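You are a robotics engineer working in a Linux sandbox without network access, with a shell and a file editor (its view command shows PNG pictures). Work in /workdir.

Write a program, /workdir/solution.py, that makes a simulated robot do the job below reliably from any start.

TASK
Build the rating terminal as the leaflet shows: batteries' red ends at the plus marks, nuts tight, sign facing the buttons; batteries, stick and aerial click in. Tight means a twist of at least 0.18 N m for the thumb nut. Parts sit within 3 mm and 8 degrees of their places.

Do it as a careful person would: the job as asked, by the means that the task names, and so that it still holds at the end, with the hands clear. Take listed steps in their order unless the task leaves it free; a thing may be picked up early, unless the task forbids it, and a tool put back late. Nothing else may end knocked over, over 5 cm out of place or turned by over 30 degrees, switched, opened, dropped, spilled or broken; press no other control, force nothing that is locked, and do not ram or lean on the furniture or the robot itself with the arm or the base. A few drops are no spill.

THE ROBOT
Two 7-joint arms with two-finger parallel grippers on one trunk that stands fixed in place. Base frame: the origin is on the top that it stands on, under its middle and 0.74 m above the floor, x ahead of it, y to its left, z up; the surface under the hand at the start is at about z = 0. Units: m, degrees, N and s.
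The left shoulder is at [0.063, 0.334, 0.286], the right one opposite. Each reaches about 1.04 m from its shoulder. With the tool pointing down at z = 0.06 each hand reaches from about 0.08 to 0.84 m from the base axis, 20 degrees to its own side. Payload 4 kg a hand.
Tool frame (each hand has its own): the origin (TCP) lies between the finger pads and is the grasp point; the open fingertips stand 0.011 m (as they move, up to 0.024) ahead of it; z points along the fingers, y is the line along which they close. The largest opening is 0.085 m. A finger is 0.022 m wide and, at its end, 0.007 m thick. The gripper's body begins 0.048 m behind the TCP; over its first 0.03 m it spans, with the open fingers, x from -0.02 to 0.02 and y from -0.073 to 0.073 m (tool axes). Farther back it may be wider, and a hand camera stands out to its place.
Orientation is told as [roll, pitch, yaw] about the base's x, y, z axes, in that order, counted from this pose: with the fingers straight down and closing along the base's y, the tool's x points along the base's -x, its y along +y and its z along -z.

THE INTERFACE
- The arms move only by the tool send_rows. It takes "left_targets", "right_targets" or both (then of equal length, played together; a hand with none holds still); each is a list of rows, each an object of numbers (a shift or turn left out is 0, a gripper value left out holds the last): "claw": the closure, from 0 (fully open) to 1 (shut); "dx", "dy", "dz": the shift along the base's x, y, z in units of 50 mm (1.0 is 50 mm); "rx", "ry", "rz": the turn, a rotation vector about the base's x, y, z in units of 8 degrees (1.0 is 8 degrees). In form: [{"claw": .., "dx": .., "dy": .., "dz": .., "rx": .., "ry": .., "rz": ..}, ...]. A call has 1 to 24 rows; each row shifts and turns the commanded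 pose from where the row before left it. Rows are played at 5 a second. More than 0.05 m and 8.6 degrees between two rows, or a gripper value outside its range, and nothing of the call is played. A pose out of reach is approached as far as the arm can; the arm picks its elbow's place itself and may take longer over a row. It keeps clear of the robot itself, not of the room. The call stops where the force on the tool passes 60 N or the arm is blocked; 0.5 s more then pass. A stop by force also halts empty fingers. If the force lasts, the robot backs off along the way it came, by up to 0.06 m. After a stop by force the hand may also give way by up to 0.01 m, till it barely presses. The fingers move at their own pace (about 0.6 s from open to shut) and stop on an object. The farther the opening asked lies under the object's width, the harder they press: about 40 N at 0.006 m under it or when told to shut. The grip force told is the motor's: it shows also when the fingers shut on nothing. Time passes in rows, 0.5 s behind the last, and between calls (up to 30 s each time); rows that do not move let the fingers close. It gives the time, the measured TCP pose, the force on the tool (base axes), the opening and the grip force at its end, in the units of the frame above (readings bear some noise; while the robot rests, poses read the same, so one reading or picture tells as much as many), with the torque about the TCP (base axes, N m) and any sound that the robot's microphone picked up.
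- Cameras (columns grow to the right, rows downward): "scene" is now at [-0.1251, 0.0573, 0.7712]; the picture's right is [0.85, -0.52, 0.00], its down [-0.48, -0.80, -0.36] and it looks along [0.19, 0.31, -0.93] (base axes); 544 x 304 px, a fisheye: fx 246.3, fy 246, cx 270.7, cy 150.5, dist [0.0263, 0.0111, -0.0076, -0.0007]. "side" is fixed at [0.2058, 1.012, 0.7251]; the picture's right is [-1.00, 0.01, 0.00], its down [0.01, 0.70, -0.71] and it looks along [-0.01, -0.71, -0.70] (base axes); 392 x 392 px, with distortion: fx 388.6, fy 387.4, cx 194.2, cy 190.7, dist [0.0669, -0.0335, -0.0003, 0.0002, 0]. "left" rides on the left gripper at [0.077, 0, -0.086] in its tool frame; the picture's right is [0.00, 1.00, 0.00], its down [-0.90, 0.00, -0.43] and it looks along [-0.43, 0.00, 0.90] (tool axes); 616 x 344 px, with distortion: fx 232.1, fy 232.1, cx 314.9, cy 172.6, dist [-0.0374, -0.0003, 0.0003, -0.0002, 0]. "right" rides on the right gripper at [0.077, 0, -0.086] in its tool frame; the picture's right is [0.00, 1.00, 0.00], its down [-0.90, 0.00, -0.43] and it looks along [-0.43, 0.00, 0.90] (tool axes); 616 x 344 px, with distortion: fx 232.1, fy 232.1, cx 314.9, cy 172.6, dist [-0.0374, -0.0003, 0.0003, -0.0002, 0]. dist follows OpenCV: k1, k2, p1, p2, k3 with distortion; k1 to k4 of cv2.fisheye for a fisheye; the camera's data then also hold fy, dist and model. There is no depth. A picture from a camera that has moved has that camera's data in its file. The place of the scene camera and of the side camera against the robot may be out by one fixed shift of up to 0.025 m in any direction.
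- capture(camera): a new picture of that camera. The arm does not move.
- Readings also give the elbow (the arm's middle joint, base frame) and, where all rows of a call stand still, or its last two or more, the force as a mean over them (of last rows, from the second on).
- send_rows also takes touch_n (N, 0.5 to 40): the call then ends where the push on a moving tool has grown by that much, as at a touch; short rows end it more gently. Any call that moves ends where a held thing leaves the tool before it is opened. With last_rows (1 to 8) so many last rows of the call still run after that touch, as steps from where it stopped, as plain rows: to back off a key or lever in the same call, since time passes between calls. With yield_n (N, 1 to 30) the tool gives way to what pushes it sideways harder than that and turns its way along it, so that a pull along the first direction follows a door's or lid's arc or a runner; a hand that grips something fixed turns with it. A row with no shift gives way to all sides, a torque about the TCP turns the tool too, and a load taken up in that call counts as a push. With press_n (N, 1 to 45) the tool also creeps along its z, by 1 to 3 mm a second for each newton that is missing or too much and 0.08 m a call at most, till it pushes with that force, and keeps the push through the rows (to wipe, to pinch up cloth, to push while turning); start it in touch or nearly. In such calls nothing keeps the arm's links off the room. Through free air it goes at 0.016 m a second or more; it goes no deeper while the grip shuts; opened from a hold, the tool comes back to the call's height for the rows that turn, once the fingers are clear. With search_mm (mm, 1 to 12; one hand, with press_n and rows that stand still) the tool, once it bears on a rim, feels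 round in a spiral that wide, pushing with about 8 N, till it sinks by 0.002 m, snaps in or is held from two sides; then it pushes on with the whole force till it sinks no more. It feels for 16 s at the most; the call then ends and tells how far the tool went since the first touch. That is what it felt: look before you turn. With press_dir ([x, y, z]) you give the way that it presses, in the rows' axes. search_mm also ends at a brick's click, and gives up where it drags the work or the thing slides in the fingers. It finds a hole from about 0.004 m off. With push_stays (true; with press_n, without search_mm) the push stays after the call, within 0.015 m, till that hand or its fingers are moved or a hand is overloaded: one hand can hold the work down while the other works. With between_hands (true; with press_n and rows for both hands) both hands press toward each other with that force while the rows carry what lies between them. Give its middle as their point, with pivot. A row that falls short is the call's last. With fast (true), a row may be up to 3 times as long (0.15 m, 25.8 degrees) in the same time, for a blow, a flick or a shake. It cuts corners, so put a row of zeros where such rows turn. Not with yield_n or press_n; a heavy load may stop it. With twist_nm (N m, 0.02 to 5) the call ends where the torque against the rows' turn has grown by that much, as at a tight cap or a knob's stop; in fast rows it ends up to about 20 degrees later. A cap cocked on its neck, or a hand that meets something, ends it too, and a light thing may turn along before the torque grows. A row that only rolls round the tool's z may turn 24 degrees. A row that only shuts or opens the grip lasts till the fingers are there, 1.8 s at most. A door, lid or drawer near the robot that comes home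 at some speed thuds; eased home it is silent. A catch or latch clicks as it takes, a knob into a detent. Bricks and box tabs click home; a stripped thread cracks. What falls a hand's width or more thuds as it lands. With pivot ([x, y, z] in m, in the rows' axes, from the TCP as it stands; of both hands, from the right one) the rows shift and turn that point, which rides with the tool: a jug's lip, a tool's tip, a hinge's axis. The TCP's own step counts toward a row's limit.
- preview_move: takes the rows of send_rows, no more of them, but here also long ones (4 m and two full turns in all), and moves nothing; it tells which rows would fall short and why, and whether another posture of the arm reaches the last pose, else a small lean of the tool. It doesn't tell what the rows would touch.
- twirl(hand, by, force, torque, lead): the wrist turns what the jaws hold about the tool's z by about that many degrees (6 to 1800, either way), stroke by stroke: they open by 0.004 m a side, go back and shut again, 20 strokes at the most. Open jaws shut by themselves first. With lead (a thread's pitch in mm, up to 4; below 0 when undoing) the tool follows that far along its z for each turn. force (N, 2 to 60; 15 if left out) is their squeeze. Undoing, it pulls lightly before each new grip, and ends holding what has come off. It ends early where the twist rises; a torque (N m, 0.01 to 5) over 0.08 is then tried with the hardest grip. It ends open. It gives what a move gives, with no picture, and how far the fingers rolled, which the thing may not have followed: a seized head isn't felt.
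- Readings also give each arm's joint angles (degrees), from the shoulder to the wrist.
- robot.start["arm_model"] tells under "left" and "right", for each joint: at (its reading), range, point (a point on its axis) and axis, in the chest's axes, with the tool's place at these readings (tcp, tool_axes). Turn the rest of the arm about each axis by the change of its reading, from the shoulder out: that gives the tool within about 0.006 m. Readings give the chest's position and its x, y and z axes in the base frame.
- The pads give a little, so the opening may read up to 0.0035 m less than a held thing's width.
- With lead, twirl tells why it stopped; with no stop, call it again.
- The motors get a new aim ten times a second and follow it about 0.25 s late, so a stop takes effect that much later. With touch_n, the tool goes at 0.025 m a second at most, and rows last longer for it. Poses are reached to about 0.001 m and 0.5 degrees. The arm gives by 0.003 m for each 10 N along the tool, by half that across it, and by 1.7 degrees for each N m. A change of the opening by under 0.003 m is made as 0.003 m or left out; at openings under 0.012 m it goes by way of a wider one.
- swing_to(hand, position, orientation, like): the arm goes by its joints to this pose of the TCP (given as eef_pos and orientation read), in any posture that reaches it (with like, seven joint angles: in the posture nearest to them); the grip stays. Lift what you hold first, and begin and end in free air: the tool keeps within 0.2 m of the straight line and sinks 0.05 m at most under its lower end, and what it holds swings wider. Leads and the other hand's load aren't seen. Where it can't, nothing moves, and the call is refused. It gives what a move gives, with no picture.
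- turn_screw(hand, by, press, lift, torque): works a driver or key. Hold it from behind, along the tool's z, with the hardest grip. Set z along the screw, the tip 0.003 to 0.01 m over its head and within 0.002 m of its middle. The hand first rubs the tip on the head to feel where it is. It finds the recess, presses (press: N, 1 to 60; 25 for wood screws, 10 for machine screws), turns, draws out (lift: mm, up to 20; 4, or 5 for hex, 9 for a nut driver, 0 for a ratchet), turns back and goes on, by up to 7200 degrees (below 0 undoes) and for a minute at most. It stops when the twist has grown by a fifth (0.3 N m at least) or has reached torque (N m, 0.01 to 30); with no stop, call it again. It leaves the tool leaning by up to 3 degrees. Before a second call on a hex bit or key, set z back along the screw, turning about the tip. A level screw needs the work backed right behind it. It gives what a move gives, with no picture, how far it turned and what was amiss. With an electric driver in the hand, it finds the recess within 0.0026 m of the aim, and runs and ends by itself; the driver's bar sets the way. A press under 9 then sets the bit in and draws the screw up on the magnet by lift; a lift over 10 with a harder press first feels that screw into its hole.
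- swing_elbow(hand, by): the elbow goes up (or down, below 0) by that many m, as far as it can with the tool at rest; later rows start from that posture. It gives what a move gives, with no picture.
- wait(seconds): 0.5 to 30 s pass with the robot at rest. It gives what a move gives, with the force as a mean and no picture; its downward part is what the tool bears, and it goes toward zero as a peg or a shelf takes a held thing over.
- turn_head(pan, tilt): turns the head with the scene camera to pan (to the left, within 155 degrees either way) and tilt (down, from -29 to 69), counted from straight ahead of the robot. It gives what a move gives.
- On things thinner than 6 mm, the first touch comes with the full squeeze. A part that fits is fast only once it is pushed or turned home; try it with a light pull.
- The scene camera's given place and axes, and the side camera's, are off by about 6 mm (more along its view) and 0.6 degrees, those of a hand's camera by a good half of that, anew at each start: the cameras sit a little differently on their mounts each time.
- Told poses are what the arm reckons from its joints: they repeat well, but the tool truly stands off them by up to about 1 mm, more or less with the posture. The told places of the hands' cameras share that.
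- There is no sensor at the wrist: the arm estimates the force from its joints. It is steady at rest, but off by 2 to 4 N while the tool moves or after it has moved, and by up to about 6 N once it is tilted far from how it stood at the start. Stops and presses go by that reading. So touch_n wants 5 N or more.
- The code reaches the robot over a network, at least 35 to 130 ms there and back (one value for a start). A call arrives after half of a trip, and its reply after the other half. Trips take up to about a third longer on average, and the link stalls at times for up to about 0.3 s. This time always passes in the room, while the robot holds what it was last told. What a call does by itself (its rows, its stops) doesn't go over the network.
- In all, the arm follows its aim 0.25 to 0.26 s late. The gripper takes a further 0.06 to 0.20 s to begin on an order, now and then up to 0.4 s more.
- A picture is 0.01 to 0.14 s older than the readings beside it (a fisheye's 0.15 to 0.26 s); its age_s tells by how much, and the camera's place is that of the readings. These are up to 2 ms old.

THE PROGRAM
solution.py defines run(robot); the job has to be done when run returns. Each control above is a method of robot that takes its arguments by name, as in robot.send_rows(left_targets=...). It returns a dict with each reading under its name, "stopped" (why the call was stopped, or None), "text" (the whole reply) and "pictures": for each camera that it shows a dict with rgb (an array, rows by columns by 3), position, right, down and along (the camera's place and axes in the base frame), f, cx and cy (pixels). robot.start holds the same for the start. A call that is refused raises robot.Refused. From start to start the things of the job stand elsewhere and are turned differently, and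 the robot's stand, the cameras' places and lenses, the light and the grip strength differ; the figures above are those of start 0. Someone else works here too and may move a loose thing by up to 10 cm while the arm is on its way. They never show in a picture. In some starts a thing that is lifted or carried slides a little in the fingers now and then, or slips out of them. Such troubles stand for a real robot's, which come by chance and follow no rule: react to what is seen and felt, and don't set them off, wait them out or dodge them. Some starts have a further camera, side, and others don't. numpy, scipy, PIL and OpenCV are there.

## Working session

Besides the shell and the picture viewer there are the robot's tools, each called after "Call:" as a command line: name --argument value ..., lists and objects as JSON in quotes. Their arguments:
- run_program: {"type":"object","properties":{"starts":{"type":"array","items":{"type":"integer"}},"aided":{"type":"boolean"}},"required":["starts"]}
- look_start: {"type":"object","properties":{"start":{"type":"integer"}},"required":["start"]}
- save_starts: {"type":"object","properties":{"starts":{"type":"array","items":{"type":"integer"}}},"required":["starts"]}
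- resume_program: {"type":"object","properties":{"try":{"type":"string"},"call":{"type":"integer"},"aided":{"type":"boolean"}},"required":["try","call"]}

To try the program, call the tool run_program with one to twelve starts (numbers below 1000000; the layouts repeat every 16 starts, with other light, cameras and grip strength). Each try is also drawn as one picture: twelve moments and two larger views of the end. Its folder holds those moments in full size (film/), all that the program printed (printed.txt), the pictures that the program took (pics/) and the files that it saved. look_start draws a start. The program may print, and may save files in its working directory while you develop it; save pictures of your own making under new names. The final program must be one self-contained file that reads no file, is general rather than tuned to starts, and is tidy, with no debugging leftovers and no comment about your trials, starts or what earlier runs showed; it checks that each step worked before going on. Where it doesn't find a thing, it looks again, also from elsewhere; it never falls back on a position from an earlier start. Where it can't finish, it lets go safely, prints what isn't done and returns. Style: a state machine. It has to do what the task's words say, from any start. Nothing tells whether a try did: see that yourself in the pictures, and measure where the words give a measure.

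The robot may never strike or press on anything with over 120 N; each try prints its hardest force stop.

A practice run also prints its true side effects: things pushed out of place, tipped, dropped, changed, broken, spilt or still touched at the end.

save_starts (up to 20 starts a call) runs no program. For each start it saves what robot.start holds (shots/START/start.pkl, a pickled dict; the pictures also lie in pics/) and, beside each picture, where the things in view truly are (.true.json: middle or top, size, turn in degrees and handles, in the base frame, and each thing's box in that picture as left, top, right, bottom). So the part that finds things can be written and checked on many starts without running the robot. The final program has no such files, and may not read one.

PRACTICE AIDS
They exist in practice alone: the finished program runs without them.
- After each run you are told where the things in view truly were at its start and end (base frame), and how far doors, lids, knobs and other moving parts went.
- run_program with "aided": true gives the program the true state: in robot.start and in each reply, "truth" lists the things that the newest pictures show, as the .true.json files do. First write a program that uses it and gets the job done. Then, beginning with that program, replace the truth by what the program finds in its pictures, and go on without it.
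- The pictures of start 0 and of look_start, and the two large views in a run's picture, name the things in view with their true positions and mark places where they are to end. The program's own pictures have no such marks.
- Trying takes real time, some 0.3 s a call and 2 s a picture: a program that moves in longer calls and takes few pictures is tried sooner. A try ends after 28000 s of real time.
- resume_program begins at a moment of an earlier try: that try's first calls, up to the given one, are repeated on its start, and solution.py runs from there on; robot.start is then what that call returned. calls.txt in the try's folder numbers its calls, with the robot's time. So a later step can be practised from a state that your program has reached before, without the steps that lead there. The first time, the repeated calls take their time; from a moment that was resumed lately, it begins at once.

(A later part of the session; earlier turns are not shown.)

```bash
cd /workdir; ls; ls runs | tail -5; wc -l src/*.py; cat dev/lg.sh; W=170 dev/lg.sh 037 54 | sed -n 300,420p
```

```text
dev
pics
runs
shots
solution.py
src
start0
truthlib.py
v
037_start51
037_start52
037_start53
037_start54
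037_start55
    15 src/00_head.py
   333 src/10_geometry.py
   122 src/15_models.py
   298 src/20_vision.py
   337 src/25_finding.py
   339 src/30_arm.py
   248 src/35_parts.py
   668 src/40_job.py
  2360 total
#!/bin/bash
# compact log of a run: lg.sh 019 [start]
cat /workdir/runs/$1_start${2:-*}/log.txt | sed 's/the \(left\|right\) tool went since the first touch//; s/stopped in row [0-9]* (\(left\|right\) hand)//; s/, or is held from two sides.*//; s/  */ /g; s/hardest press of base, trunk or arm so far:/HP/; s/stops so far:/st/; s/swing_to hand.*like/swing/; s/; the commanded pose is now the measured one//' | tr -d "{}'" | cut -c1-${W:-200}
[520 t=704.4] tighten short 5.4
0.08 0.05 #523 twirl 900 z 0.0666 fingers rolled: 900.0 strokes: 6 [80.2, 34.1, 40.9, 123.0, -38.4, 35.8, -136.9]
 #524 twirl 900 z 0.064 fingers rolled: 770.0 strokes: 5 [89.7, 40.8, 56.4, 122.5, -49.8, 44.5, -176.0]
 #525 twirl 598 z 0.0619 fingers rolled: 487.0 strokes: 5 stopped: the twist at the wrist rose to the torque asked for [74.3, 33.2, 32.3, 122.0, -31.4, 33.5, -110.6]
-0.03 0.36 0.11 0.0 0.16 0.41 0.04 -0.02 0.07 0.42 0.27 -0.06 -0.13 #539 swing r [ 0. 10. 0. 100. 0. 70. 0.] [ -5. 3. -0. -12. 0. 10. 15.] [ 0.2 -0. 0. ]
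[539 t=906.1] approach thumb nut 
 #544 swing r [ 41. 10. -19. 135. 6. 36. 26.] [-0. 0. -1. -0. -0. 0. -0.] [-0.5 0.4 -0.2]
 #545 swing r [ 53. 9. -6. 135. 2. 36. 30.] [-4. 0. -4. -0. 1. 0. -1.] [-0.4 0.3 -0.3]
[548 t=914.3] pick [ 271.61 -119.5 18.61] tip2 
 move right seat cost 0.0 tilt 2,0 open 38,38 [ 0.54 48.03 0.77 0. ]
 #554 922.5 r 1  z 39.3 F [2.2, -1.1, 1.3] w 0.0261 47.2
 fit#555 held q=0.80 d [ 0.2 0. -0. ] [0.1 0.1 0. ]
 fit#558 held q=0.90 d [-0. -0. -0.] [ 0.2 -0.5 0. ]
 fit#561 held q=0.93 d [-0. -0. 0.] [-0. -0. -0.]
 fit#561 guide q=0.93 d [-0.3 0.6 -0.1] [-0.1 0. 0. ]
 #563 929.8 r 4 touch_n: 9 z 79.7 F [2.6, -1.9, -1.2] w 0.0261 47.9
 fit#564 held q=0.90 d [-0. 0. 0.] [0. 0.1 0. ]
 fit#564 guide q=0.76 d [ 0.1 0.7 -0.1] [-0.1 0.1 0. ]
 #566 931.8 r 2 touch_n: 9 z 72.9 F [2.2, -2.2, -1.3] w 0.0261 47.5
[566 t=931.8] insert short 12.1
 #567 933.7 r 12 touch_n: 6 z 66.8 F [2.7, -1.4, -0.8] w 0.0261 47.6 : TOUCH
[567 t=933.7] tighten short 6.0
0.03 -0.02 #570 twirl 900 z 0.0681 fingers rolled: 900.0 strokes: 6 [88.3, 48.1, 33.8, 87.2, -31.7, 54.3, -153.7]
 #571 twirl 900 z 0.0671 fingers rolled: 740.0 strokes: 5 [91.2, 49.4, 38.0, 87.1, -34.1, 55.5, -172.2]
 #572 twirl 628 z 0.0657 fingers rolled: 509.0 strokes: 5 stopped: the twist at the wrist rose to the torque asked for [83.1, 46.5, 23.5, 86.8, -21.7, 51.3, -127.0]
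0.05 0.55 0.58 0.07 -0.03 #578 swing r [ 0. 10. 0. 100. 0. 70. 0.] [ -5. 2. -1. -12. 0. 10. 14.] [-0. 0.3 -0.4]
[578 t=1127.5] approach memory stick 
[585 t=1133.2] pick [ 370.41 -134.85 24.84] tip1 
 move right seat cost 0.3 tilt 1,0 open 21,21 [ 0.4 34.49 43.24 0. ]
 #591 1140.4 r 1  z 50.1 F [3.5, -1.6, -0.3] w 0.0093 47.3
 fit#592 held q=0.42 d [ 0.2 -0.1 0. ] [ 0.1 -0.1 -0.4]
 fit#592 held q=0.60 d [ 0. -0.1 0.7] [ 1.3 -2.2 -0.3]
 fit#592 held q=0.66 d [-6.2 0. -4.2] [-0.3 6.2 0.5]
 fit#595 held q=0.76 d [-0.3 -0.1 -0.4] [ 0.1 0.9 -0.4]
 #596 swing r [ 50. 27. 24. 118. -16. 38. -107.] [-0. -0. -0. 0. -0. -0. 0.] [-0.5 0.1 -0.4]
 #597 swing r [ 58. 29. 35. 119. -24. 40. -98.] [-1. -0. -1. 0. 1. -0. -1.] [-0.3 0.2 -0.6]
 fit#601 held q=0.62 d [0.1 0. 0.4] [ 0. -0.4 0.1]
 fit#601 held q=0.75 d [0.6 0. 0.9] [-0.1 -4.3 -0.1]
 fit#601 held q=0.74 d [ 0.2 0.1 -0.4] [ -0.7 -18.2 0.5]
 fit#601 guide q=0.97 d [-0.3 -1.2 -0.1] [0. 0.1 0.1]
 #603 1157.1 r 5 touch_n: 9 z 101.0 F [1.6, -2.1, 0.3] w 0.0087 47.6
 fit#604 held q=0.54 d [ 0.5 -0.2 1.2] [-0.1 -1.8 -0.8]
 fit#604 held q=0.66 d [ 1.3 -0.5 1.3] [ 3.1 5.7 -0.9]
 fit#604 held q=0.74 d [ 3.1 -0.6 1.9] [ 1.4 -5.4 -4.3]
 fit#604 guide q=0.96 d [ 0.1 0.1 -0.1] [-0. 0.1 -0. ]
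 fit#606 held q=0.68 d [0.3 0.3 0.5] [-1. 0.3 0.8]
 fit#606 guide q=0.97 d [ 0.1 -0.2 -0.1] [-0. 0.1 -0. ]
[607 t=1159.8] insert short 10.8
 #608 1162.4 r 10 touch_n: 6 z 95.0 F [1.5, 0.8, 1.4] w 0.0087 47.6
 #609 1164.0 r 5 press_n: 25 z 93.6 F [-0.1, -3.6, 25.2] w 0.0087 48.1
 #610 1165.6 r 5 press_n: 36 z 93.5 F [-1.3, -5.8, 36.3] w 0.0087 47.6
 #611 1167.2 r 5 press_n: 45 z 91.0 F [-4.1, -1.0, 42.8] w 0.0087 48.1
 !! SETBACK the memory stick did not go in
[618 t=1172.7] recover 
 #619 1174.3 r wait seconds: 1 z 89.3 F [0.4, 3.8, 3.5] w 0.0087 48.0
 fit#621 held q=0.35 d [-0.4 -0.2 -0.3] [ 0.3 0. -1. ]
 fit#621 held q=0.77 d [-8. 0. -6.6] [-1.7 -7. 2.1]
 fit#624 held q=0.61 d [ 0.4 -0. 0.6] [-0. -0.4 0.2]
 fit#624 held q=0.66 d [0.4 0.2 0.3] [-2.3 -1.7 -0.2]
 fit#624 guide q=0.96 d [ 0.3 0.1 -0. ] [ 0. 0.1 -0. ]
 #626 1181.7 r 4 touch_n: 9 z 109.7 F [2.0, -1.8, 0.8] w 0.0087 47.6
 fit#627 held q=0.64 d [ 0. -0. -0.] [-0. -0.3 0.2]
 fit#627 held q=0.67 d [-0.4 0. 0.1] [-0.2 -2.6 0.2]
 fit#627 guide q=0.98 d [-0. -0.2 -0.1] [-0. 0.1 -0. ]
 #629 1184.3 r 2 touch_n: 9 z 103.9 F [1.9, -1.7, 0.7] w 0.0087 47.4
[629 t=1184.3] insert short 9.9
 #630 1186.8 r 10 touch_n: 6 z 92.0 F [1.7, -2.7, 5.1] w 0.0087 47.6
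 #631 1188.4 r 5 press_n: 25 z 92.0 F [-0.6, -6.8, 24.9] w 0.0087 47.8
 #632 1190.0 r 5 press_n: 36 z 92.0 F [-1.9, -9.0, 34.7] w 0.0087 47.7
 #633 1191.6 r 5 press_n: 45 z 92.0 F [-3.1, -11.2, 44.4] w 0.0087 48.2
[639 t=1196.3] release short -3.9
[641 t=1198.7] approach memory stick 
 #648 swing l [ 31. 27. -24. 100. 13. 56. 20.] [-0. 0. -0. -0. 0. 1. -0.] [ 0.1 -0.1 -0.7]
 #649 swing l [ 39. 25. -12. 100. 6. 55. 26.] [-1. 0. -2. -0. 1. 1. -1.] [0.3 0. 0.1]
 #650 swing l [ 48. 24. 1. 101. -1. 55. 33.] [ 1. 0. 1. -0. -0. 0. 0.] [0.2 0.1 0.1]
 #657 swing l [ 47. 26. -14. 111. 8. 45. 14.] [ 1. -0. 1. -0. -0. -0. 0.] [-0. -0.2 -0.1]
 #658 swing l [ 36. 28. -29. 110. 18. 46. 4.] [ 0. -0. -0. -0. 0. 0. -0.] [ 0.3 0.1 -0.2]
 #659 swing l [ 29. 31. -41. 110. 26. 48. -4.] [ 0. -0. 0. -0. -0. 0. -0.] [-0.4 0.4 0.2]
 #663 swing r [ 5. 12. 13. 88. -3. 80. 17.] [-1. 0. -1. -0. 0. 0. -0.] [-0.2 0.5 -0.3]
 #664 swing r [16. 13. 26. 89. -6. 80. 21.] [-2. -0. -2. -0. 1. 0. -1.] [-0.2 0.4 -0.4]
 cpu 12
[674 t=1247.8] pick [282.49 -33.69 50.88] tip92 
 move right STAGE [300. 268. 0.] cost 9.0 tilt 47,45 open 29,29 [ 0.66 75.08 123.01 45.43]
 #680 1257.5 r 1  z 73.1 F [6.3, -2.0, 1.9] w 0.018 48.2
 fit#681 held q=0.92 d [-0.4 0. -0. ] [ 0. -0.5 0.3]
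 fit#684 held q=0.80 d [-0.1 -0.1 0.1] [-0.1 -0.4 -0.1]
 #685 swing r [77. 54. 14. 76. 10. 93. 26.] [-1. -0. -2. -0. 1. 0. -1.] [-0. 0.3 -0.5]
 #686 swing r [83. 56. 27. 76. 3. 92. 34.] [-1. -1. -3. 0. 2. 0. -2.] [ 0.1 -0.2 -0.4]
[688 t=1267.3] set_down 
 fit#689 held q=0.75 d [-0.2 -0. -0.3] [ 0. 1.5 -0.2]
 #691 1273.5 r 24 touch_n: 6 z 34.5 F [1.0, -0.5, -0.3] w 0.018 47.7 : TOUCH
 #692 1274.5 r 2 press_n: 5 z 34.7 F [1.0, -0.2, 4.3] w 0.018 47.8
[695 t=1277.8] approach memory stick 
 #697 swing r [ 33. 71. -39. 54. -9. 69. 103.] [-0. 0. -0. -0. 0. 0. -0.] [-0.3 -0.1 -0.2]
 #698 swing r [ 29. 75. -54. 54. 7. 69. 95.] [ 0. -0. 1. -0. -1. 0. 0.] [ 0.4 -0.3 0.5]
 #699 swing r [ 27. 80. -68. 53. 23. 71. 87.] [ 0. -1. 2. -0. -2. -0. 1.] [ 0. 0.1 -0.2]
[709 t=1293.2] seek memory stick 
 !! SETBACK the memory stick was not found
[715 t=1298.8] recover 
[715 t=1298.8] seek memory stick 
 #726 swing r [ 66. -8. 27. 116. 10. 61. -30.] [-1. 0. -1. -0. -0. 0. 0.] [ 0.2 0. -0. ]
 #727 swing r [ 48. -7. 11. 116. 7. 60. -26.] [ 3. -0. 3. -0. 0. 0. -0.] [ 0.1 0. -0. ]
 #728 swing r [ 31. -7. -4. 115. 4. 60. -23.] [-1. -0. -1. -0. -0. 0. 1.] [-0. 0. 0.1]
 #729 swing r [ 13. -7. -20. 115. 2. 60. -19.] [-0. -0. 0. -0. -0. 0. 0.] [ 0.1 0. -0. ]
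 #745 swing l [-12. -20. -24. 122. -6. 64. -11.] [ 1. 0. 0. -0. 0. 0. -1.] [0.3 0.6 0. ]
 #746 swing l [ 6. -18. -13. 123. 0. 63. -21.] [-2. -0. -1. -0. -0. 0. 1.] [0.2 0.8 0.3]
 #747 swing l [ 19. -17. -4. 123. 4. 64. -27.] [-2. -0. -2. -0. -0. 0. 1.] [0.2 0.7 0.4]
 #748 swing l [ 38. -18. 8. 123. 10. 65. -35.] [-1. 0. -1. -0. -0. 0. 0.] [0.2 0.7 0.5]
 #749 swing l [ 51. -19. 17. 124. 14. 66. -41.] [-4. 0. -3. -0. -1. -0. 2.] [0.1 0.8 0.4]
 !! SETBACK the memory stick was not found
[752 t=1335.8] recover 
[752 t=1335.8] seek memory stick 
 #753 swing l [ 30. -18. -27. 121. 4. 71. -75.] [ 1. 0. 1. -0. 0. 0. -0.] [0.4 0.6 0.3]
 #754 swing l [ 12. -21. -37. 121. -2. 71. -64.] [ 0. 0. 0. -0. 0. 0. -0.] [0.6 1. 0.3]
 #755 swing l [ -1. -25. -42. 121. -7. 72. -55.] [-0. -0. -0. -0. -0. 0. 0.] [0.5 0.9 0.2]
 #756 swing l [-16. -33. -45. 121. -15. 75. -41.] [ 0. 0. -0. -0. 0. 0. -1.] [0.1 0.8 0.1]
 #757 swing l [-30. -41. -44. 121. -22. 80. -25.] [ 1. 1. -0. -0. 1. -0. -1.] [0.2 0.8 0.4]
 #773 swing r [ 13. -17. 6. 123. 9. 64. -35.] [ 0. -0. -0. -0. 0. 0. -0.] [-0.1 0.2 0. ]
 #774 swing r [ -0. -16. -4. 122. 5. 63. -29.] [ 2. -0. 1. -0. 1. 0. -1.] [-0. 0.1 0. ]
 #784 swing l [-40. -8. -16. 116. -1. 60. -8.] [-3. -0. -3. -0. -1. 0. 1.] [-0.2 0.2 0.2]
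 #785 swing l [-27. -8. -5. 116. 2. 60. -11.] [-1. 0. -1. -0. -0. 0. 0.] [ 0.2 -0.4 0.5]
```

```bash
cd /workdir; cat src/40_job.py
```

```text
# --------------------------------------------------------------------------- the job

FAR_END = 0.69  # a wall may stand this far ahead of the robot
PATIENCE = 14  # setbacks allowed for one part
DETOUR = 7.0  # what putting a part down on the way costs, in the measure of a grasp's cost
ASKEW = slack((1.2, 0.4, 2), (1, 2, 2))  # how far a part may sit from where the fingers took it
TURNED = slack((3, 0.6, 3), (4, 12, 4))  # and how far, if it has turned in them
SETTLED = slack((2, 2, 2), (2, 2, 3))
THREAD_TURNS, THREAD_PITCH, TIGHT = 6, 1.0, 0.18  # turns, mm a turn, N m


class Job:
    """The state machine: each state is a method that does one step and gives the next state."""

    def __init__(self, robot):
        self.robot = robot
        readings = dict(robot.start)
        self.left, self.right = self.arms = [Arm(robot, readings, side) for side in ("left", "right")]
        self.left.other, self.right.other = self.right, self.left
        self.case, self.tray = Thing("case", CASE_FINDER), Thing("tray", TRAY_FINDER)
        self.parts = parts_list(self.case)
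        self.board, self.plate = (thing for thing in self.parts if isinstance(thing.finder, Flat))
        self.things = [self.tray, self.case] + self.parts
        self.table = np.ones(GRID.shape[:2], bool)
        self.right_end = min(-0.39, self.right.pose[1, 3] - 0.085, self.right.read("elbow")[1] - 0.06)
        self.set_parking()
        self.leaflet, self.rest = None, []
        self.views, self.arm, self.failed = [], self.right, None
        self.part = self.move = self.goal = self.held = None
        self.misfits = 0

    # ---- what is where

    @property
    def furniture(self):
        walls = [(WALL, shift(0, self.right_end, 0)), (WALL, level(FAR_END, 0, 0, 90))]
        return [(TRUNK, np.eye(4))] + walls + ([] if self.leaflet is None else [(LEAFLET, self.leaflet)])

    def bodies(self, *without):
        return self.furniture + [(thing.shape, thing.pose) for thing in self.things if thing.pose is not None and thing not in without]

    def seat(self, thing):
        return self.case.pose @ thing.seat

    def set_case(self, pose):
        self.case.pose = level(*pose[:2, 3], 0, yaw_of(pose))
        for thing in self.parts:
            if thing.fitted:
                thing.pose = self.seat(thing)

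    def see_table(self):
        """Moves the wall on the right back as far as the latest views show the table."""
        right_end, left_end = table_ends(Evidence(self.views, self.furniture[:1]))
        self.right_end = min(self.right_end, right_end)
        self.set_parking()
        self.table = (GRID[..., 1] > self.right_end + 0.01) & (GRID[..., 1] < left_end - 0.01) & (GRID[..., 0] > 0)

    def on_seat(self, thing):
        """Whether a part that is not yet fitted stands in or on its seat."""
        offset = thing.centre - carry(self.seat(thing), thing.shape.middle)
        return length(offset[:2]) < 4 * MM and offset[2] < thing.kind.depth + 2 * MM

    def unfastened(self):
        """The small parts that only rest in their seats and have not been inspected since they were fitted."""
        return [thing for thing in self.parts if thing.fitted and isinstance(thing.finder, Small)
                and not (thing.inspected or thing.kind.clicks or thing.kind.screws)]

    def accept(self, thing):
        thing.fitted, thing.inspected, thing.pose, self.failed = True, False, self.seat(thing), None
        return self.choose

    def look(self):
        view = self.arm.look()
        view.side, view.in_the_way = self.arm.side, self.arm.other.bodies
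        return view

    def search(self, thing, where):
        """Looks for a thing in the latest views: at its place in the tray, if it has one, and then anywhere."""
        evidence = Evidence(self.views, self.bodies(thing))
        if thing.home is not None and self.tray.pose is not None:
            home = self.tray.pose @ thing.home
            pose, merit = thing.finder.confirm(evidence.around(carry(home, thing.shape.middle)), [(home, 1)])
            if merit > 0.35:
                return pose
        return thing.finder.find(evidence, where)

    def find_large(self, *things):
        """Looks for the things afresh, one after the other."""
        for thing in things:
            thing.pose = None
        for thing in things:
            thing.pose = self.search(thing, self.table)

    def relocate(self, thing):
        """Finds a loose part again in the latest views, where it was or near there."""
        thing.last_seen = thing.centre
        thing.pose = thing.finder.near(Evidence(self.views, self.bodies(thing)), thing.pose)
        if thing.pose is None:
            thing.pose = self.search(thing, self.table & (lengths(GRID[..., :2] - thing.last_seen[:2]) < 0.14 + thing.shape.reach))

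    def spare_room(self, pose):
        """How much room a hand has to spare for turning the present nut, with the case at this pose."""
        stud = shift(*(pose @ self.part.seat)[:2, 3], 0)
        spans = np.array([arm.postures([pointing(stud[:3, 3] + z * EZ, 0) for z in (0.068, 0.068 + HOVER)])[0] for arm in self.arms])
        reach = np.minimum(spans - 0.245, 0.722 - spans).min(1).max()
        return reach if reach < 0 else clearance([stud], TURNING_HAND, self.furniture, reach)

    def holding(self):
        width = self.move.hold.width
        return width - 2.4 * MM < self.arm.width < width + 7 * MM

    def see_held(self, view, leeway):
        """Measures how the part sits in the fingers."""
        if not self.holding():
            raise Setback(f"the {self.part.name} is not in the hand")
        pinch = view.tool @ shift(0, 0, fingertip(self.arm.width) - 6 * MM)
        shape, others, expected = self.part.shape, self.bodies(self.part), view.tool @ self.held
        pose, quality = refit([view], shape, expected, others, leeway, pinch)
        if quality < 0.65:
            evidence = Evidence([view], others)
            slid = max((moved(expected, -drop * MM * EZ) for drop in range(0, 45, 4)), key=lambda T: evidence.cover(shape, T)[1])
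            for start in [expected] + [slid] * (apart(slid, expected)[0] > 5 * MM):
                other, better = refit([view], shape, start, others, TURNED, pinch)
                if better > max(quality + 0.15, 0.7) and evidence.cover(shape, other)[1] >= evidence.cover(shape, pose)[1]:
                    pose, quality = other, better
        if quality > 0.45:
            self.held = inverse(view.tool) @ pose

    def in_place(self, thing):
        """Whether the latest views show a part at its seat. The face plate hides the case, so it is given more leeway."""
        seat, leeway, others = self.seat(thing), 6 * MM, self.bodies(thing)
        if thing is not self.plate:
            seat, leeway = self.see_case(self.views, thing.guide, self.bodies(thing.guide)) @ thing.seat, 2.8 * MM
        pose, quality = refit(self.views, thing.shape, seat, others, SETTLED)
        if isinstance(thing.finder, Small):
            quality += 0.1 + 0.25 * max(Evidence([view], others).cover(thing.shape, pose)[0] for view in self.views)
        if isinstance(thing.finder, Marked):
            pose = thing.finder.righted(Evidence(self.views, others), pose)
        meant = carry(seat, thing.shape.corners)
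        misses = (carry(pose, thing.shape.corners) - meant)[meant[:, 2] < meant[:, 2].min() + 0.025]
        near = lengths(misses[:, :2]).max() < leeway and np.abs(misses[:, 2]).max() < 2.8 * MM and apart(pose, seat)[1] < 7
        return near and quality > 0.58

    def checked(self, thing):
        """Whether the latest views, or else closer ones, show a part at its seat."""
        if self.views and self.in_place(thing):
            return True
        self.look_over(thing.centre, 0.13)
        return bool(self.views) and self.in_place(thing)

    def see_case(self, views, guide, others):
        """Measures where the case is, by the guide; gives its pose as these views have it."""
        pose, quality = refit(views, guide.shape, guide.pose, others, slack((3, 3, 0.5), (0.2, 0.2, 1.5)))
        if quality < 0.4:
            self.case.last_seen = self.case.centre
            raise Setback("the case is not where it was")
        pose = pose if guide is self.case else pose @ inverse(guide.seat)
        self.set_case(pose)
        return pose

    # ---- moving about

    def set_parking(self):
        self.left.parking = pointing((0.24, 0.66, 0.33), 240)
        self.right.parking = pointing((0.46, max(-0.36, self.right_end + 0.26), 0.33), 190)

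    def park(self, arm):
        self.arm = arm
        if apart(arm.aim, arm.parking)[0] > 0.02:
            self.go(arm.parking)

    def use(self, arm):
        """Makes an arm the one at work, and takes the other out of its way."""
        self.park(arm.other)
        self.arm = arm

    def go(self, goal, onward=()):
        """Takes the hand to the goal with what it holds."""
        load, carried = np.zeros((0, 4)), []
        if self.held is not None:
            load, carried = self.part.shape.balls(12 * MM), [self.part]
            load[:, :3] = carry(self.held, load[:, :3])
        arm, bodies = self.arm, self.bodies(*carried) + self.arm.other.bodies
        try:
            arm.travel(goal, bodies, load, onward)
        except NoWay:
            if np.abs(arm.read("joint angles"))[[2, 4]].max() < 60:
                raise
            arm.untangle(arm.parking)
            arm.travel(goal, bodies, load, onward)

    def go_to_any(self, poses):
        """Takes the hand to the first of the poses that it reaches with ease; tells whether there was one."""
        strains, balls = self.arm.strain(poses), hand_balls(round(self.arm.width, 3))
        easiest = (poses[k] for k in np.argsort(strains.round(1), kind="stable") if strains[k] < np.inf)
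        for pose in itertools.islice((pose for pose in easiest if clearance([pose], balls, self.bodies(), 0.02) >= 0.02), 4):
            with contextlib.suppress(NoWay):
                self.go(pose)
                return True
        return False

    def view_from(self, point, far, bearing):
        """A picture of a point, with the hand about that far from it and turned by about bearing from the arm's line."""
        away = unit((point - self.arm.shoulder) * (1, 1, 0))
        yaw = np.degrees(np.arctan2(away[1], away[0])) + 180 + bearing
        poses = [moved(pointing(point, yaw + turned, pitch) @ shift(0.02, 0, -far - more), out * away)
                 for turned in (0, 30, -30) for more in (0, 0.04) for pitch in (0, -15, 15) for out in (0, -0.05, 0.05, -0.1, 0.1)]
        return [self.look()] if self.go_to_any(poses) else []

    def look_over(self, point, far):
        """Two pictures of a point from different sides."""
        if self.held is None:
            poses = [pointing(point + far * EZ, yaw) for yaw in range(0, 360, 45)]
            self.use(min(self.arms, key=lambda arm: min(arm.strain(poses).min(), 9) + 0.5 * (arm is not self.arm)))
        twist = np.random.uniform(-30, 30)
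        self.views = [view for bearing in (-45, 45) for view in self.view_from(point, far, bearing + twist)]
        for view in self.views:
            view.in_the_way = view.in_the_way + ([] if self.held is None else [(self.part.shape, view.tool @ self.held)])

    def look_everywhere(self, stray):
        """Pictures of the whole table from both hands; the places they are taken from stray by up to that much."""
        self.views = []
        for arm, places in ((self.right, [(0.33, 0.06), (0.2, -0.02), (0.33, -0.12), (0.33, -0.34)]),
                            (self.left, [(0.33, 0.66), (0.33, 0.45), (0.33, 0.24), (0.18, 0.16)])):
            self.use(arm)
            arm.grip(FULL_OPENING)
            for place in places:
                if arm is self.right and self.part is None:
                    self.see_table()
                x, y = np.array(place) + np.random.uniform(-stray, stray, 2)
                spot, yaw = (x, max(y, self.right_end + 0.26), 0.3), 180 + np.random.uniform(-stray, stray) * 700
                if self.go_to_any([pointing(spot, yaw, pitch) for pitch in (12, 0, 25)][:3 if stray else 1]):
                    self.views.append(self.look())

    def placing(self, height):
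        """The tool's pose that has the held part that high above its goal."""
        return moved(self.goal @ self.move.place.spin @ inverse(self.held), height * EZ)

    def short(self):
        """How far the held part stands above its goal."""
        return self.arm.pose[2, 3] - self.placing(0)[2, 3]

    def plan(self):
        """The part's next move: to its seat, or to a place from where that is easier, at once or by tipping it over."""
        thing = self.part
        bodies, whim = self.bodies(thing), 0.7 * thing.tries
        kind, arms, source = thing.kind, self.arms, None
        if self.held is None:
            source = Grasps(kind, thing.pose, arms, bodies, whim, self.on_seat(thing))
        else:
            hold = self.move.hold._replace(tool=inverse(self.held), cost=0)
            kind, arms = dataclasses.replace(kind, holds=[hold], in_hand=True), [self.arm]
        move = best_move(source, Grasps(kind, self.seat(thing), arms, bodies, whim, True)) if self.misfits < 3 else None
        limit = np.inf if move is None else move.cost - DETOUR
        places = list(resting_places(thing.shape, kind.rests, bodies + self.rest, self.table, thing.centre)) if limit > 1 else []
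        target = Grasps(thing.kind, self.seat(thing), self.arms, bodies, whim, True)
        tipped = (Grasps(thing.kind, pose, self.arms, bodies, whim) for pose in places if abs(pose[2, :3] @ thing.pose[2, :3]) < 0.7)
        goals = [(DETOUR + last.cost, stage) for stage in tipped if (last := best_move(stage, target, limit - DETOUR))]
        goals = [(0, target)] + sorted(goals, key=lambda goal: goal[0])[:24]
        for pose in places:
            first = best_move(source, Grasps(kind, pose, arms, bodies, whim), limit)
            if first is not None:
                stage, onward = Grasps(thing.kind, pose, self.arms, bodies, whim), 120 - angle(pose[:3, 2], thing.pose[:3, 2]) / 3
                for extra, goal in goals:
                    second = best_move(stage, goal, min(onward, limit - first.cost) - extra)
                    onward = extra + second.cost if second else onward
                if first.cost + onward < limit:
                    move, limit = first, first.cost + onward
        if move is None and self.held is not None:
            places = resting_places(thing.shape, all_ways(frame(thing.pose[:3, :3])), bodies + self.rest, self.table, thing.centre)
            move = next(filter(None, (best_move(None, Grasps(kind, moved(pose, 0.01 * EZ), arms, bodies, whim)) for pose in places)), None)
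        if move is None:
            raise NoGrasp(f"no grasp takes the {thing.name} further")
        return move

    def plan_drag(self):
        """The move of the face plate that takes the case to where the present nut can be turned."""
< truncated lines 280-352 >
...f.plate):
            if thing.pose is None and self.case.tries < 3:
                raise Setback(f"the {thing.name} was not found")
        if self.board.pose is not None and self.plate.pose is not None:
            self.rest = [(PLATE_REST, self.board.pose @ turn(EZ, 180 * ((inverse(self.board.pose) @ self.plate.pose)[1, 3] < 0)))]
        for thing in sorted(self.parts, key=lambda thing: (thing.home is None, "button" not in thing.name)):
            if thing.pose is None:
                thing.pose = self.search(thing, self.table)
            if thing.pose is None and thing.home is not None and self.tray.pose is not None:
                thing.last_seen = carry(self.tray.pose @ thing.home, thing.shape.middle)
        return self.choose

    # ---- the states: one part after the other

    def choose(self):
        self.part = next((thing for thing in self.parts if not thing.fitted), None)
        self.misfits = 0
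        if self.part is None:
            return self.inspect if self.unfastened() else self.finish
        if self.part.tries > PATIENCE:
            return self.finish
        if self.part.kind.screws and self.spare_room(self.case.pose) < min(4 + 2 * self.part.tries, 10) * MM:
            return self.drag_case
        if self.part is self.plate and self.unfastened():
            return self.inspect
        return self.seek if self.part.pose is None else self.approach

    def drag_case(self):
        """Drags the case by the block on its face plate to where a hand can stand upright over the next stud."""
        plate, (arm, hold, grasp, _, goal, _) = self.plate, self.plan_drag()
        self.part.tries += 1
        self.use(arm)
        arm.grip(grasp.opening)
        self.go(backed(grasp.tool, HOVER), [grasp.tool, goal @ hold.tool])
        self.see_case([self.look()], plate, self.bodies(plate))
        self.reach_for(plate.pose @ hold.tool, plate.name)
        arm.grip(0)
        arm.play([pose @ hold.tool for pose in between(plate.pose, goal, 5 * MM, 2)], touch_n=25)
        self.set_case(arm.pose @ inverse(plate.seat @ hold.tool))
        arm.grip(grasp.opening)
        arm.line(backed(arm.aim, HOVER), 0.02)
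        self.see_case([self.look()] + self.view_from(plate.centre, 0.14, 0), plate, self.bodies(plate))
        return self.choose

    def seek(self):
        """Looks for a part that is missing: around where it was, and failing that all over the table."""
        thing = self.part
        spot, thing.last_seen = thing.last_seen, None
        if spot is None or thing.tries % 4 == 3:
            self.look_everywhere(0.05)
            tray = self.search(self.tray, self.table) if self.views else None
            self.tray.pose = self.tray.pose if tray is None else tray
        else:
            self.look_over(spot * (1, 1, 0), 0.22)
        thing.pose = self.search(thing, self.table) if self.views else None
        if thing.pose is None:
            raise Setback(f"the {thing.name} was not found")
        return self.approach

    def approach(self):
        """Looks at the part from beside and from above its grasp, until the grasp holds good."""
        thing, self.move = self.part, self.plan()
        for _ in range(3):
            grasp, centre = self.move.pick, thing.centre
            self.use(self.move.arm)
            self.arm.grip(max(grasp.opening, 0.04))
            asides = [backed(grasp.tool, 0.1) @ shift(x, side * y, 0) for x, y in ((0, 0.08), (-0.03, 0.05)) for side in SIDES]
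            self.views = [self.look() for poses in ([asides[::2], asides[1::2]] if thing.tries else [asides]) if self.go_to_any(poses)]
            self.go(backed(grasp.tool, HOVER))
            self.views.append(self.look())
            for other in self.parts:
                if other is thing or (thing.tries and not other.fitted and other.pose is not None and length(other.centre - centre) < 0.1):
                    self.relocate(other)
            if thing.pose is None:
                return self.seek
            self.move = self.plan()
            if length(thing.centre - centre) < 0.02 and self.move.arm is self.arm:
                break
        if self.on_seat(thing) and angle(thing.pose[:3, 2], self.seat(thing)[:3, 2]) < 12:
            if thing.kind.clicks and not isinstance(self.failed, Stuck):
                return self.push_home
            if not (thing.kind.clicks or thing.kind.screws) and self.in_place(thing):
                return self.accept(thing)
        return self.pick

    def pick(self):
        thing, grasp = self.part, self.move.pick
        self.use(self.move.arm)
        arm = self.arm
        arm.grip(grasp.opening)
        self.reach_for(grasp.tool, thing.name)
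        if carry(thing.pose, thing.shape.corners)[:, 2].max() < 6 * MM:
            arm.skim(self.move.hold.width + 4 * MM)
        if thing.kind.screws and self.on_seat(thing):
            self.unscrew()
        arm.grip(0)
        if arm.width > self.move.hold.width + 1.6 * MM:
            arm.grip(arm.width + 6 * MM)
            raise Setback(f"the fingers did not take the {thing.name} squarely")
        self.held = inverse(self.move.hold.tool)
        self.see_held(self.look(), slack((2.5, 0.4, 0.5), (1, 1, 2)))
        arm.line(moved(arm.aim, 0.02 * EZ), 7 * MM)
        arm.line(moved(arm.aim, 0.03 * EZ))
        return self.bring

    def unscrew(self):
        for _ in range(5):
            self.arm.twirl(-900, THREAD_PITCH, 0.7)
            if self.holding():
                return
        raise Setback("the thumb nut does not come off")

    def bring(self):
        """Carries the part to just above its seat, or above a resting place."""
        view = self.look()
        self.see_held(view, ASKEW)
        self.part.pose = view.tool @ self.held
        self.move = self.plan()
        self.goal = self.move.goal
        self.go(self.placing(self.part.kind.depth + 0.025), [self.placing(0)])
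        return self.align if np.allclose(self.goal, self.seat(self.part)) else self.set_down

    def set_down(self):
        self.part.tries += 1
        self.see_held(self.look(), ASKEW)
        self.arm.line(self.placing(0.03))
        if self.arm.feel(self.placing(-0.02), 2 * MM, 6):
            self.arm.press(5, 2)
        self.let_go(self.move.place.opening)
        return self.choose

    def align(self):
        """Lines the part up with its seat, both seen in the same picture."""
        thing = self.part
        for height in (9 * MM, 3 * MM, 3 * MM):
            view = self.look()
            self.see_held(view, ASKEW)
            if self.misfits >= 3:
                raise Setback(f"the {thing.name} sits badly in the hand")
            others = self.bodies(thing, thing.guide) + [(thing.shape, view.tool @ self.held)]
            self.goal = self.see_case([view], thing.guide, others) @ thing.seat
            pose = self.placing(thing.kind.depth + height)
            aside = length((pose - self.arm.aim)[:2, 3])
            self.arm.line(moved(pose, max(0, self.arm.aim[2, 3] - pose[2, 3]) * EZ))
            if self.arm.aim[2, 3] > pose[2, 3] + 0.1 * MM and self.arm.feel(pose, 4 * MM, 9):
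                self.misfits += 1
                self.held = inverse(self.arm.pose) @ moved(self.arm.pose @ self.held, (thing.kind.depth - self.short()) * EZ)
                raise Setback(f"the {thing.name} hangs lower than it seemed")
            if height < 5 * MM and aside < MM:
                break
        return self.insert

    def insert(self):
        """Lowers the part into its seat, feeling for the way in where it bears on the rim."""
        arm, thing, kind = self.arm, self.part, self.part.kind
        arm.clicked = False
        arm.feel(self.placing(-4 * MM), 1.5 * MM, 6)
        if self.short() > kind.entered - 1.5 * MM:
            arm.press(7, 3)
        rim = self.short()
        if rim > kind.entered and kind is not BATTERY_KIND:
            arm.press(10, 3, search_mm=3.5)
        if kind.clicks:
            arm.press_to_click()
        arm.ease()
        highest = np.clip(rim - 3 * MM, kind.entered, kind.entered + 3 * MM)
        if not arm.clicked and not (2.5 if kind.screws else -5) * MM < self.short() < highest:
            self.misfits += 1
            if kind.screws:
                arm.play(between(arm.aim, moved(arm.aim @ turn(EZ, -45), 0.3 * MM * EZ)))  # in case it has caught the thread
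            raise Setback(f"the {thing.name} did not go in")
        return self.tighten if kind.screws else self.release

    def push_home(self):
        """Presses a part that stands in its seat the rest of the way, with the shut fingertips on its top."""
        thing, arm = self.part, self.arm
        seated = np.r_[thing.centre[:2], carry(self.seat(thing), thing.shape.corners)[:, 2].max() + fingertip(0)]
        if not self.go_to_any([pointing(seated + 0.04 * EZ, yaw) for yaw in range(0, 360, 30)]):
            raise NoWay(f"the top of the {thing.name} is out of reach")
        arm.grip(0)
        arm.clicked = False
        touched = arm.feel(moved(arm.aim, -0.044 * EZ), 2 * MM, 6)
        if touched:
            arm.press_to_click()
        down = touched and abs(arm.pose[2, 3] - seated[2]) < 1.5 * MM
        arm.line(moved(arm.aim, HOVER * EZ), 0.02)
        if not (arm.clicked or down):
            raise Stuck(f"the {thing.name} does not click in")
        return self.accept(thing)

    def tighten(self):
        """Runs the nut down its stud, and turns it on until it bears the twist."""
        arm, nut, width = self.arm, self.part, self.move.hold.width
        nut.pose, self.held = arm.pose @ self.held, None
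        arm.grip(width + 9 * MM)
        height = self.goal[2, 3] + (THREAD_TURNS * THREAD_PITCH - 3) * MM + fingertip(width)
        arm.line(pointing((*nut.centre[:2], height), heading(arm.pose)[0]))
        turns = 0
        for _ in range(6):
            rolled, stopped = arm.twirl(360 * np.clip(THREAD_TURNS + 0.3 - turns, 0.6, 2.5), THREAD_PITCH, 1.4 * TIGHT)
            turns += rolled / 360
            if stopped:
                break
        if not stopped or turns < THREAD_TURNS - 2 or not any(arm.wrench(5) > 1.7 * TIGHT for _ in range(8)):
            raise Setback("the thumb nut did not get tight")
        self.accept(nut)
        arm.untangle(arm.parking)
        return self.choose

    def let_go(self, opening):
        self.part.pose, self.held = self.arm.pose @ self.held, None
        self.arm.grip(opening)
        self.arm.line(backed(self.arm.aim, HOVER), 0.02)

    def release(self):
        """Lets go, and looks whether the part sits in its place."""
        thing = self.part
        self.let_go(self.move.place.opening)
        if thing.kind.clicks:
            return self.accept(thing) if self.arm.clicked else self.approach
        self.views = [self.look()]
        if not self.checked(thing):
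            raise Setback(f"the {thing.name} is not in its place")
        return self.accept(thing)

    def inspect(self):
        """Looks from the front whether the parts that only rest in their seats are still there."""
        self.look_over(carry(self.case.pose, (0, -0.06, 0.03)), 0.17)
        for thing in self.unfastened():
            thing.inspected = True
            if not self.checked(thing):
                thing.lose()
        return self.choose

    # ---- the states: setbacks and the end

    def recover(self):
        """Gets the hand clear after a setback, and takes the work up again."""
        arm, thing = self.arm, self.part
        arm.ease()
        if self.held is not None:
            arm.take(self.robot.wait(seconds=1))
            if not self.holding():
                thing.pose, thing.last_seen, self.held = None, arm.pose[:3, 3], None
                arm.grip(arm.width + 8 * MM)
        if arm.pose[2, 3] < 0.16:
            arm.play(between(arm.aim, backed(arm.aim, 0.04), 0.01))
        if isinstance(self.failed, NoWay):
            with contextlib.suppress(self.robot.Refused):
                arm.untangle(arm.parking)
        if thing is None:
            return self.survey
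        if self.case.last_seen is not None:
            return self.find_case
        if self.held is None and isinstance(self.failed, NoGrasp):
            return self.draw_out
        return self.choose if self.held is None else self.bring

    def draw_out(self):
        """Draws a part that is hemmed in out into the open, with the shut fingertips pressed on its top."""
        thing = self.part
        self.look_over(thing.centre, 0.15)
        self.relocate(thing)
        if thing.pose is None:
            return self.seek
        with contextlib.suppress(NoGrasp):
            self.plan()
            return self.approach
        for arm, tool, step in ways_out(thing.shape, thing.pose, self.arms, self.bodies(thing), thing.tries):
            self.use(arm)
            self.go(backed(tool, HOVER), [tool, moved(tool, step)])
            arm.grip(0)
            if arm.feel(moved(tool, -8 * MM * EZ), 3 * MM, 6):
                arm.play(between(arm.aim, moved(arm.aim, step), 4 * MM), press_n=7, press_dir=[0, 0, -1])
            arm.line(backed(arm.aim, HOVER))
            break
        thing.lose()
        return self.choose

    def find_case(self):
        """Looks for the case around where it was, by its face plate once that is on."""
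        self.look_over(self.case.last_seen, 0.22)
        guide = self.plate if self.plate.fitted else self.case
        loose = [(thing.shape, thing.pose) for thing in self.things
                 if thing.pose is not None and not thing.fitted and thing not in (self.case, self.part)]
        pose = guide.finder.find(Evidence(self.views, self.furniture + loose), self.table) if self.views else None
        if pose is None:
            raise Setback("the case was not found")
        self.set_case(pose)
        self.case.last_seen = None
        return self.choose if self.held is None else self.bring

    def finish(self):
        """Puts down what is still held, takes the hands clear and tells what is not done."""
        with contextlib.suppress(Setback, self.robot.Refused):
            if self.held is not None:
                self.arm.feel(moved(self.arm.aim, -self.arm.aim[2, 3] * EZ), 5 * MM, 6)
                self.let_go(self.arm.width + 8 * MM)
            for arm in (self.arm, self.arm.other):
                self.park(arm)
        undone = [thing.name for thing in self.parts if not thing.fitted]
        print(f"Not done: {', '.join(undone)} ({self.failed})." if undone else "The terminal is built.")

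    def step(self, state):
        try:
            return state()
        except (Setback, self.robot.Refused) as setback:
            self.failed, thing = setback, self.part or self.case
            thing.tries += 1
            return self.recover if thing.tries <= PATIENCE else self.finish


def run(robot):
    job = Job(robot)
    state = job.rise
    while state is not None:
        state = job.step(state)
```

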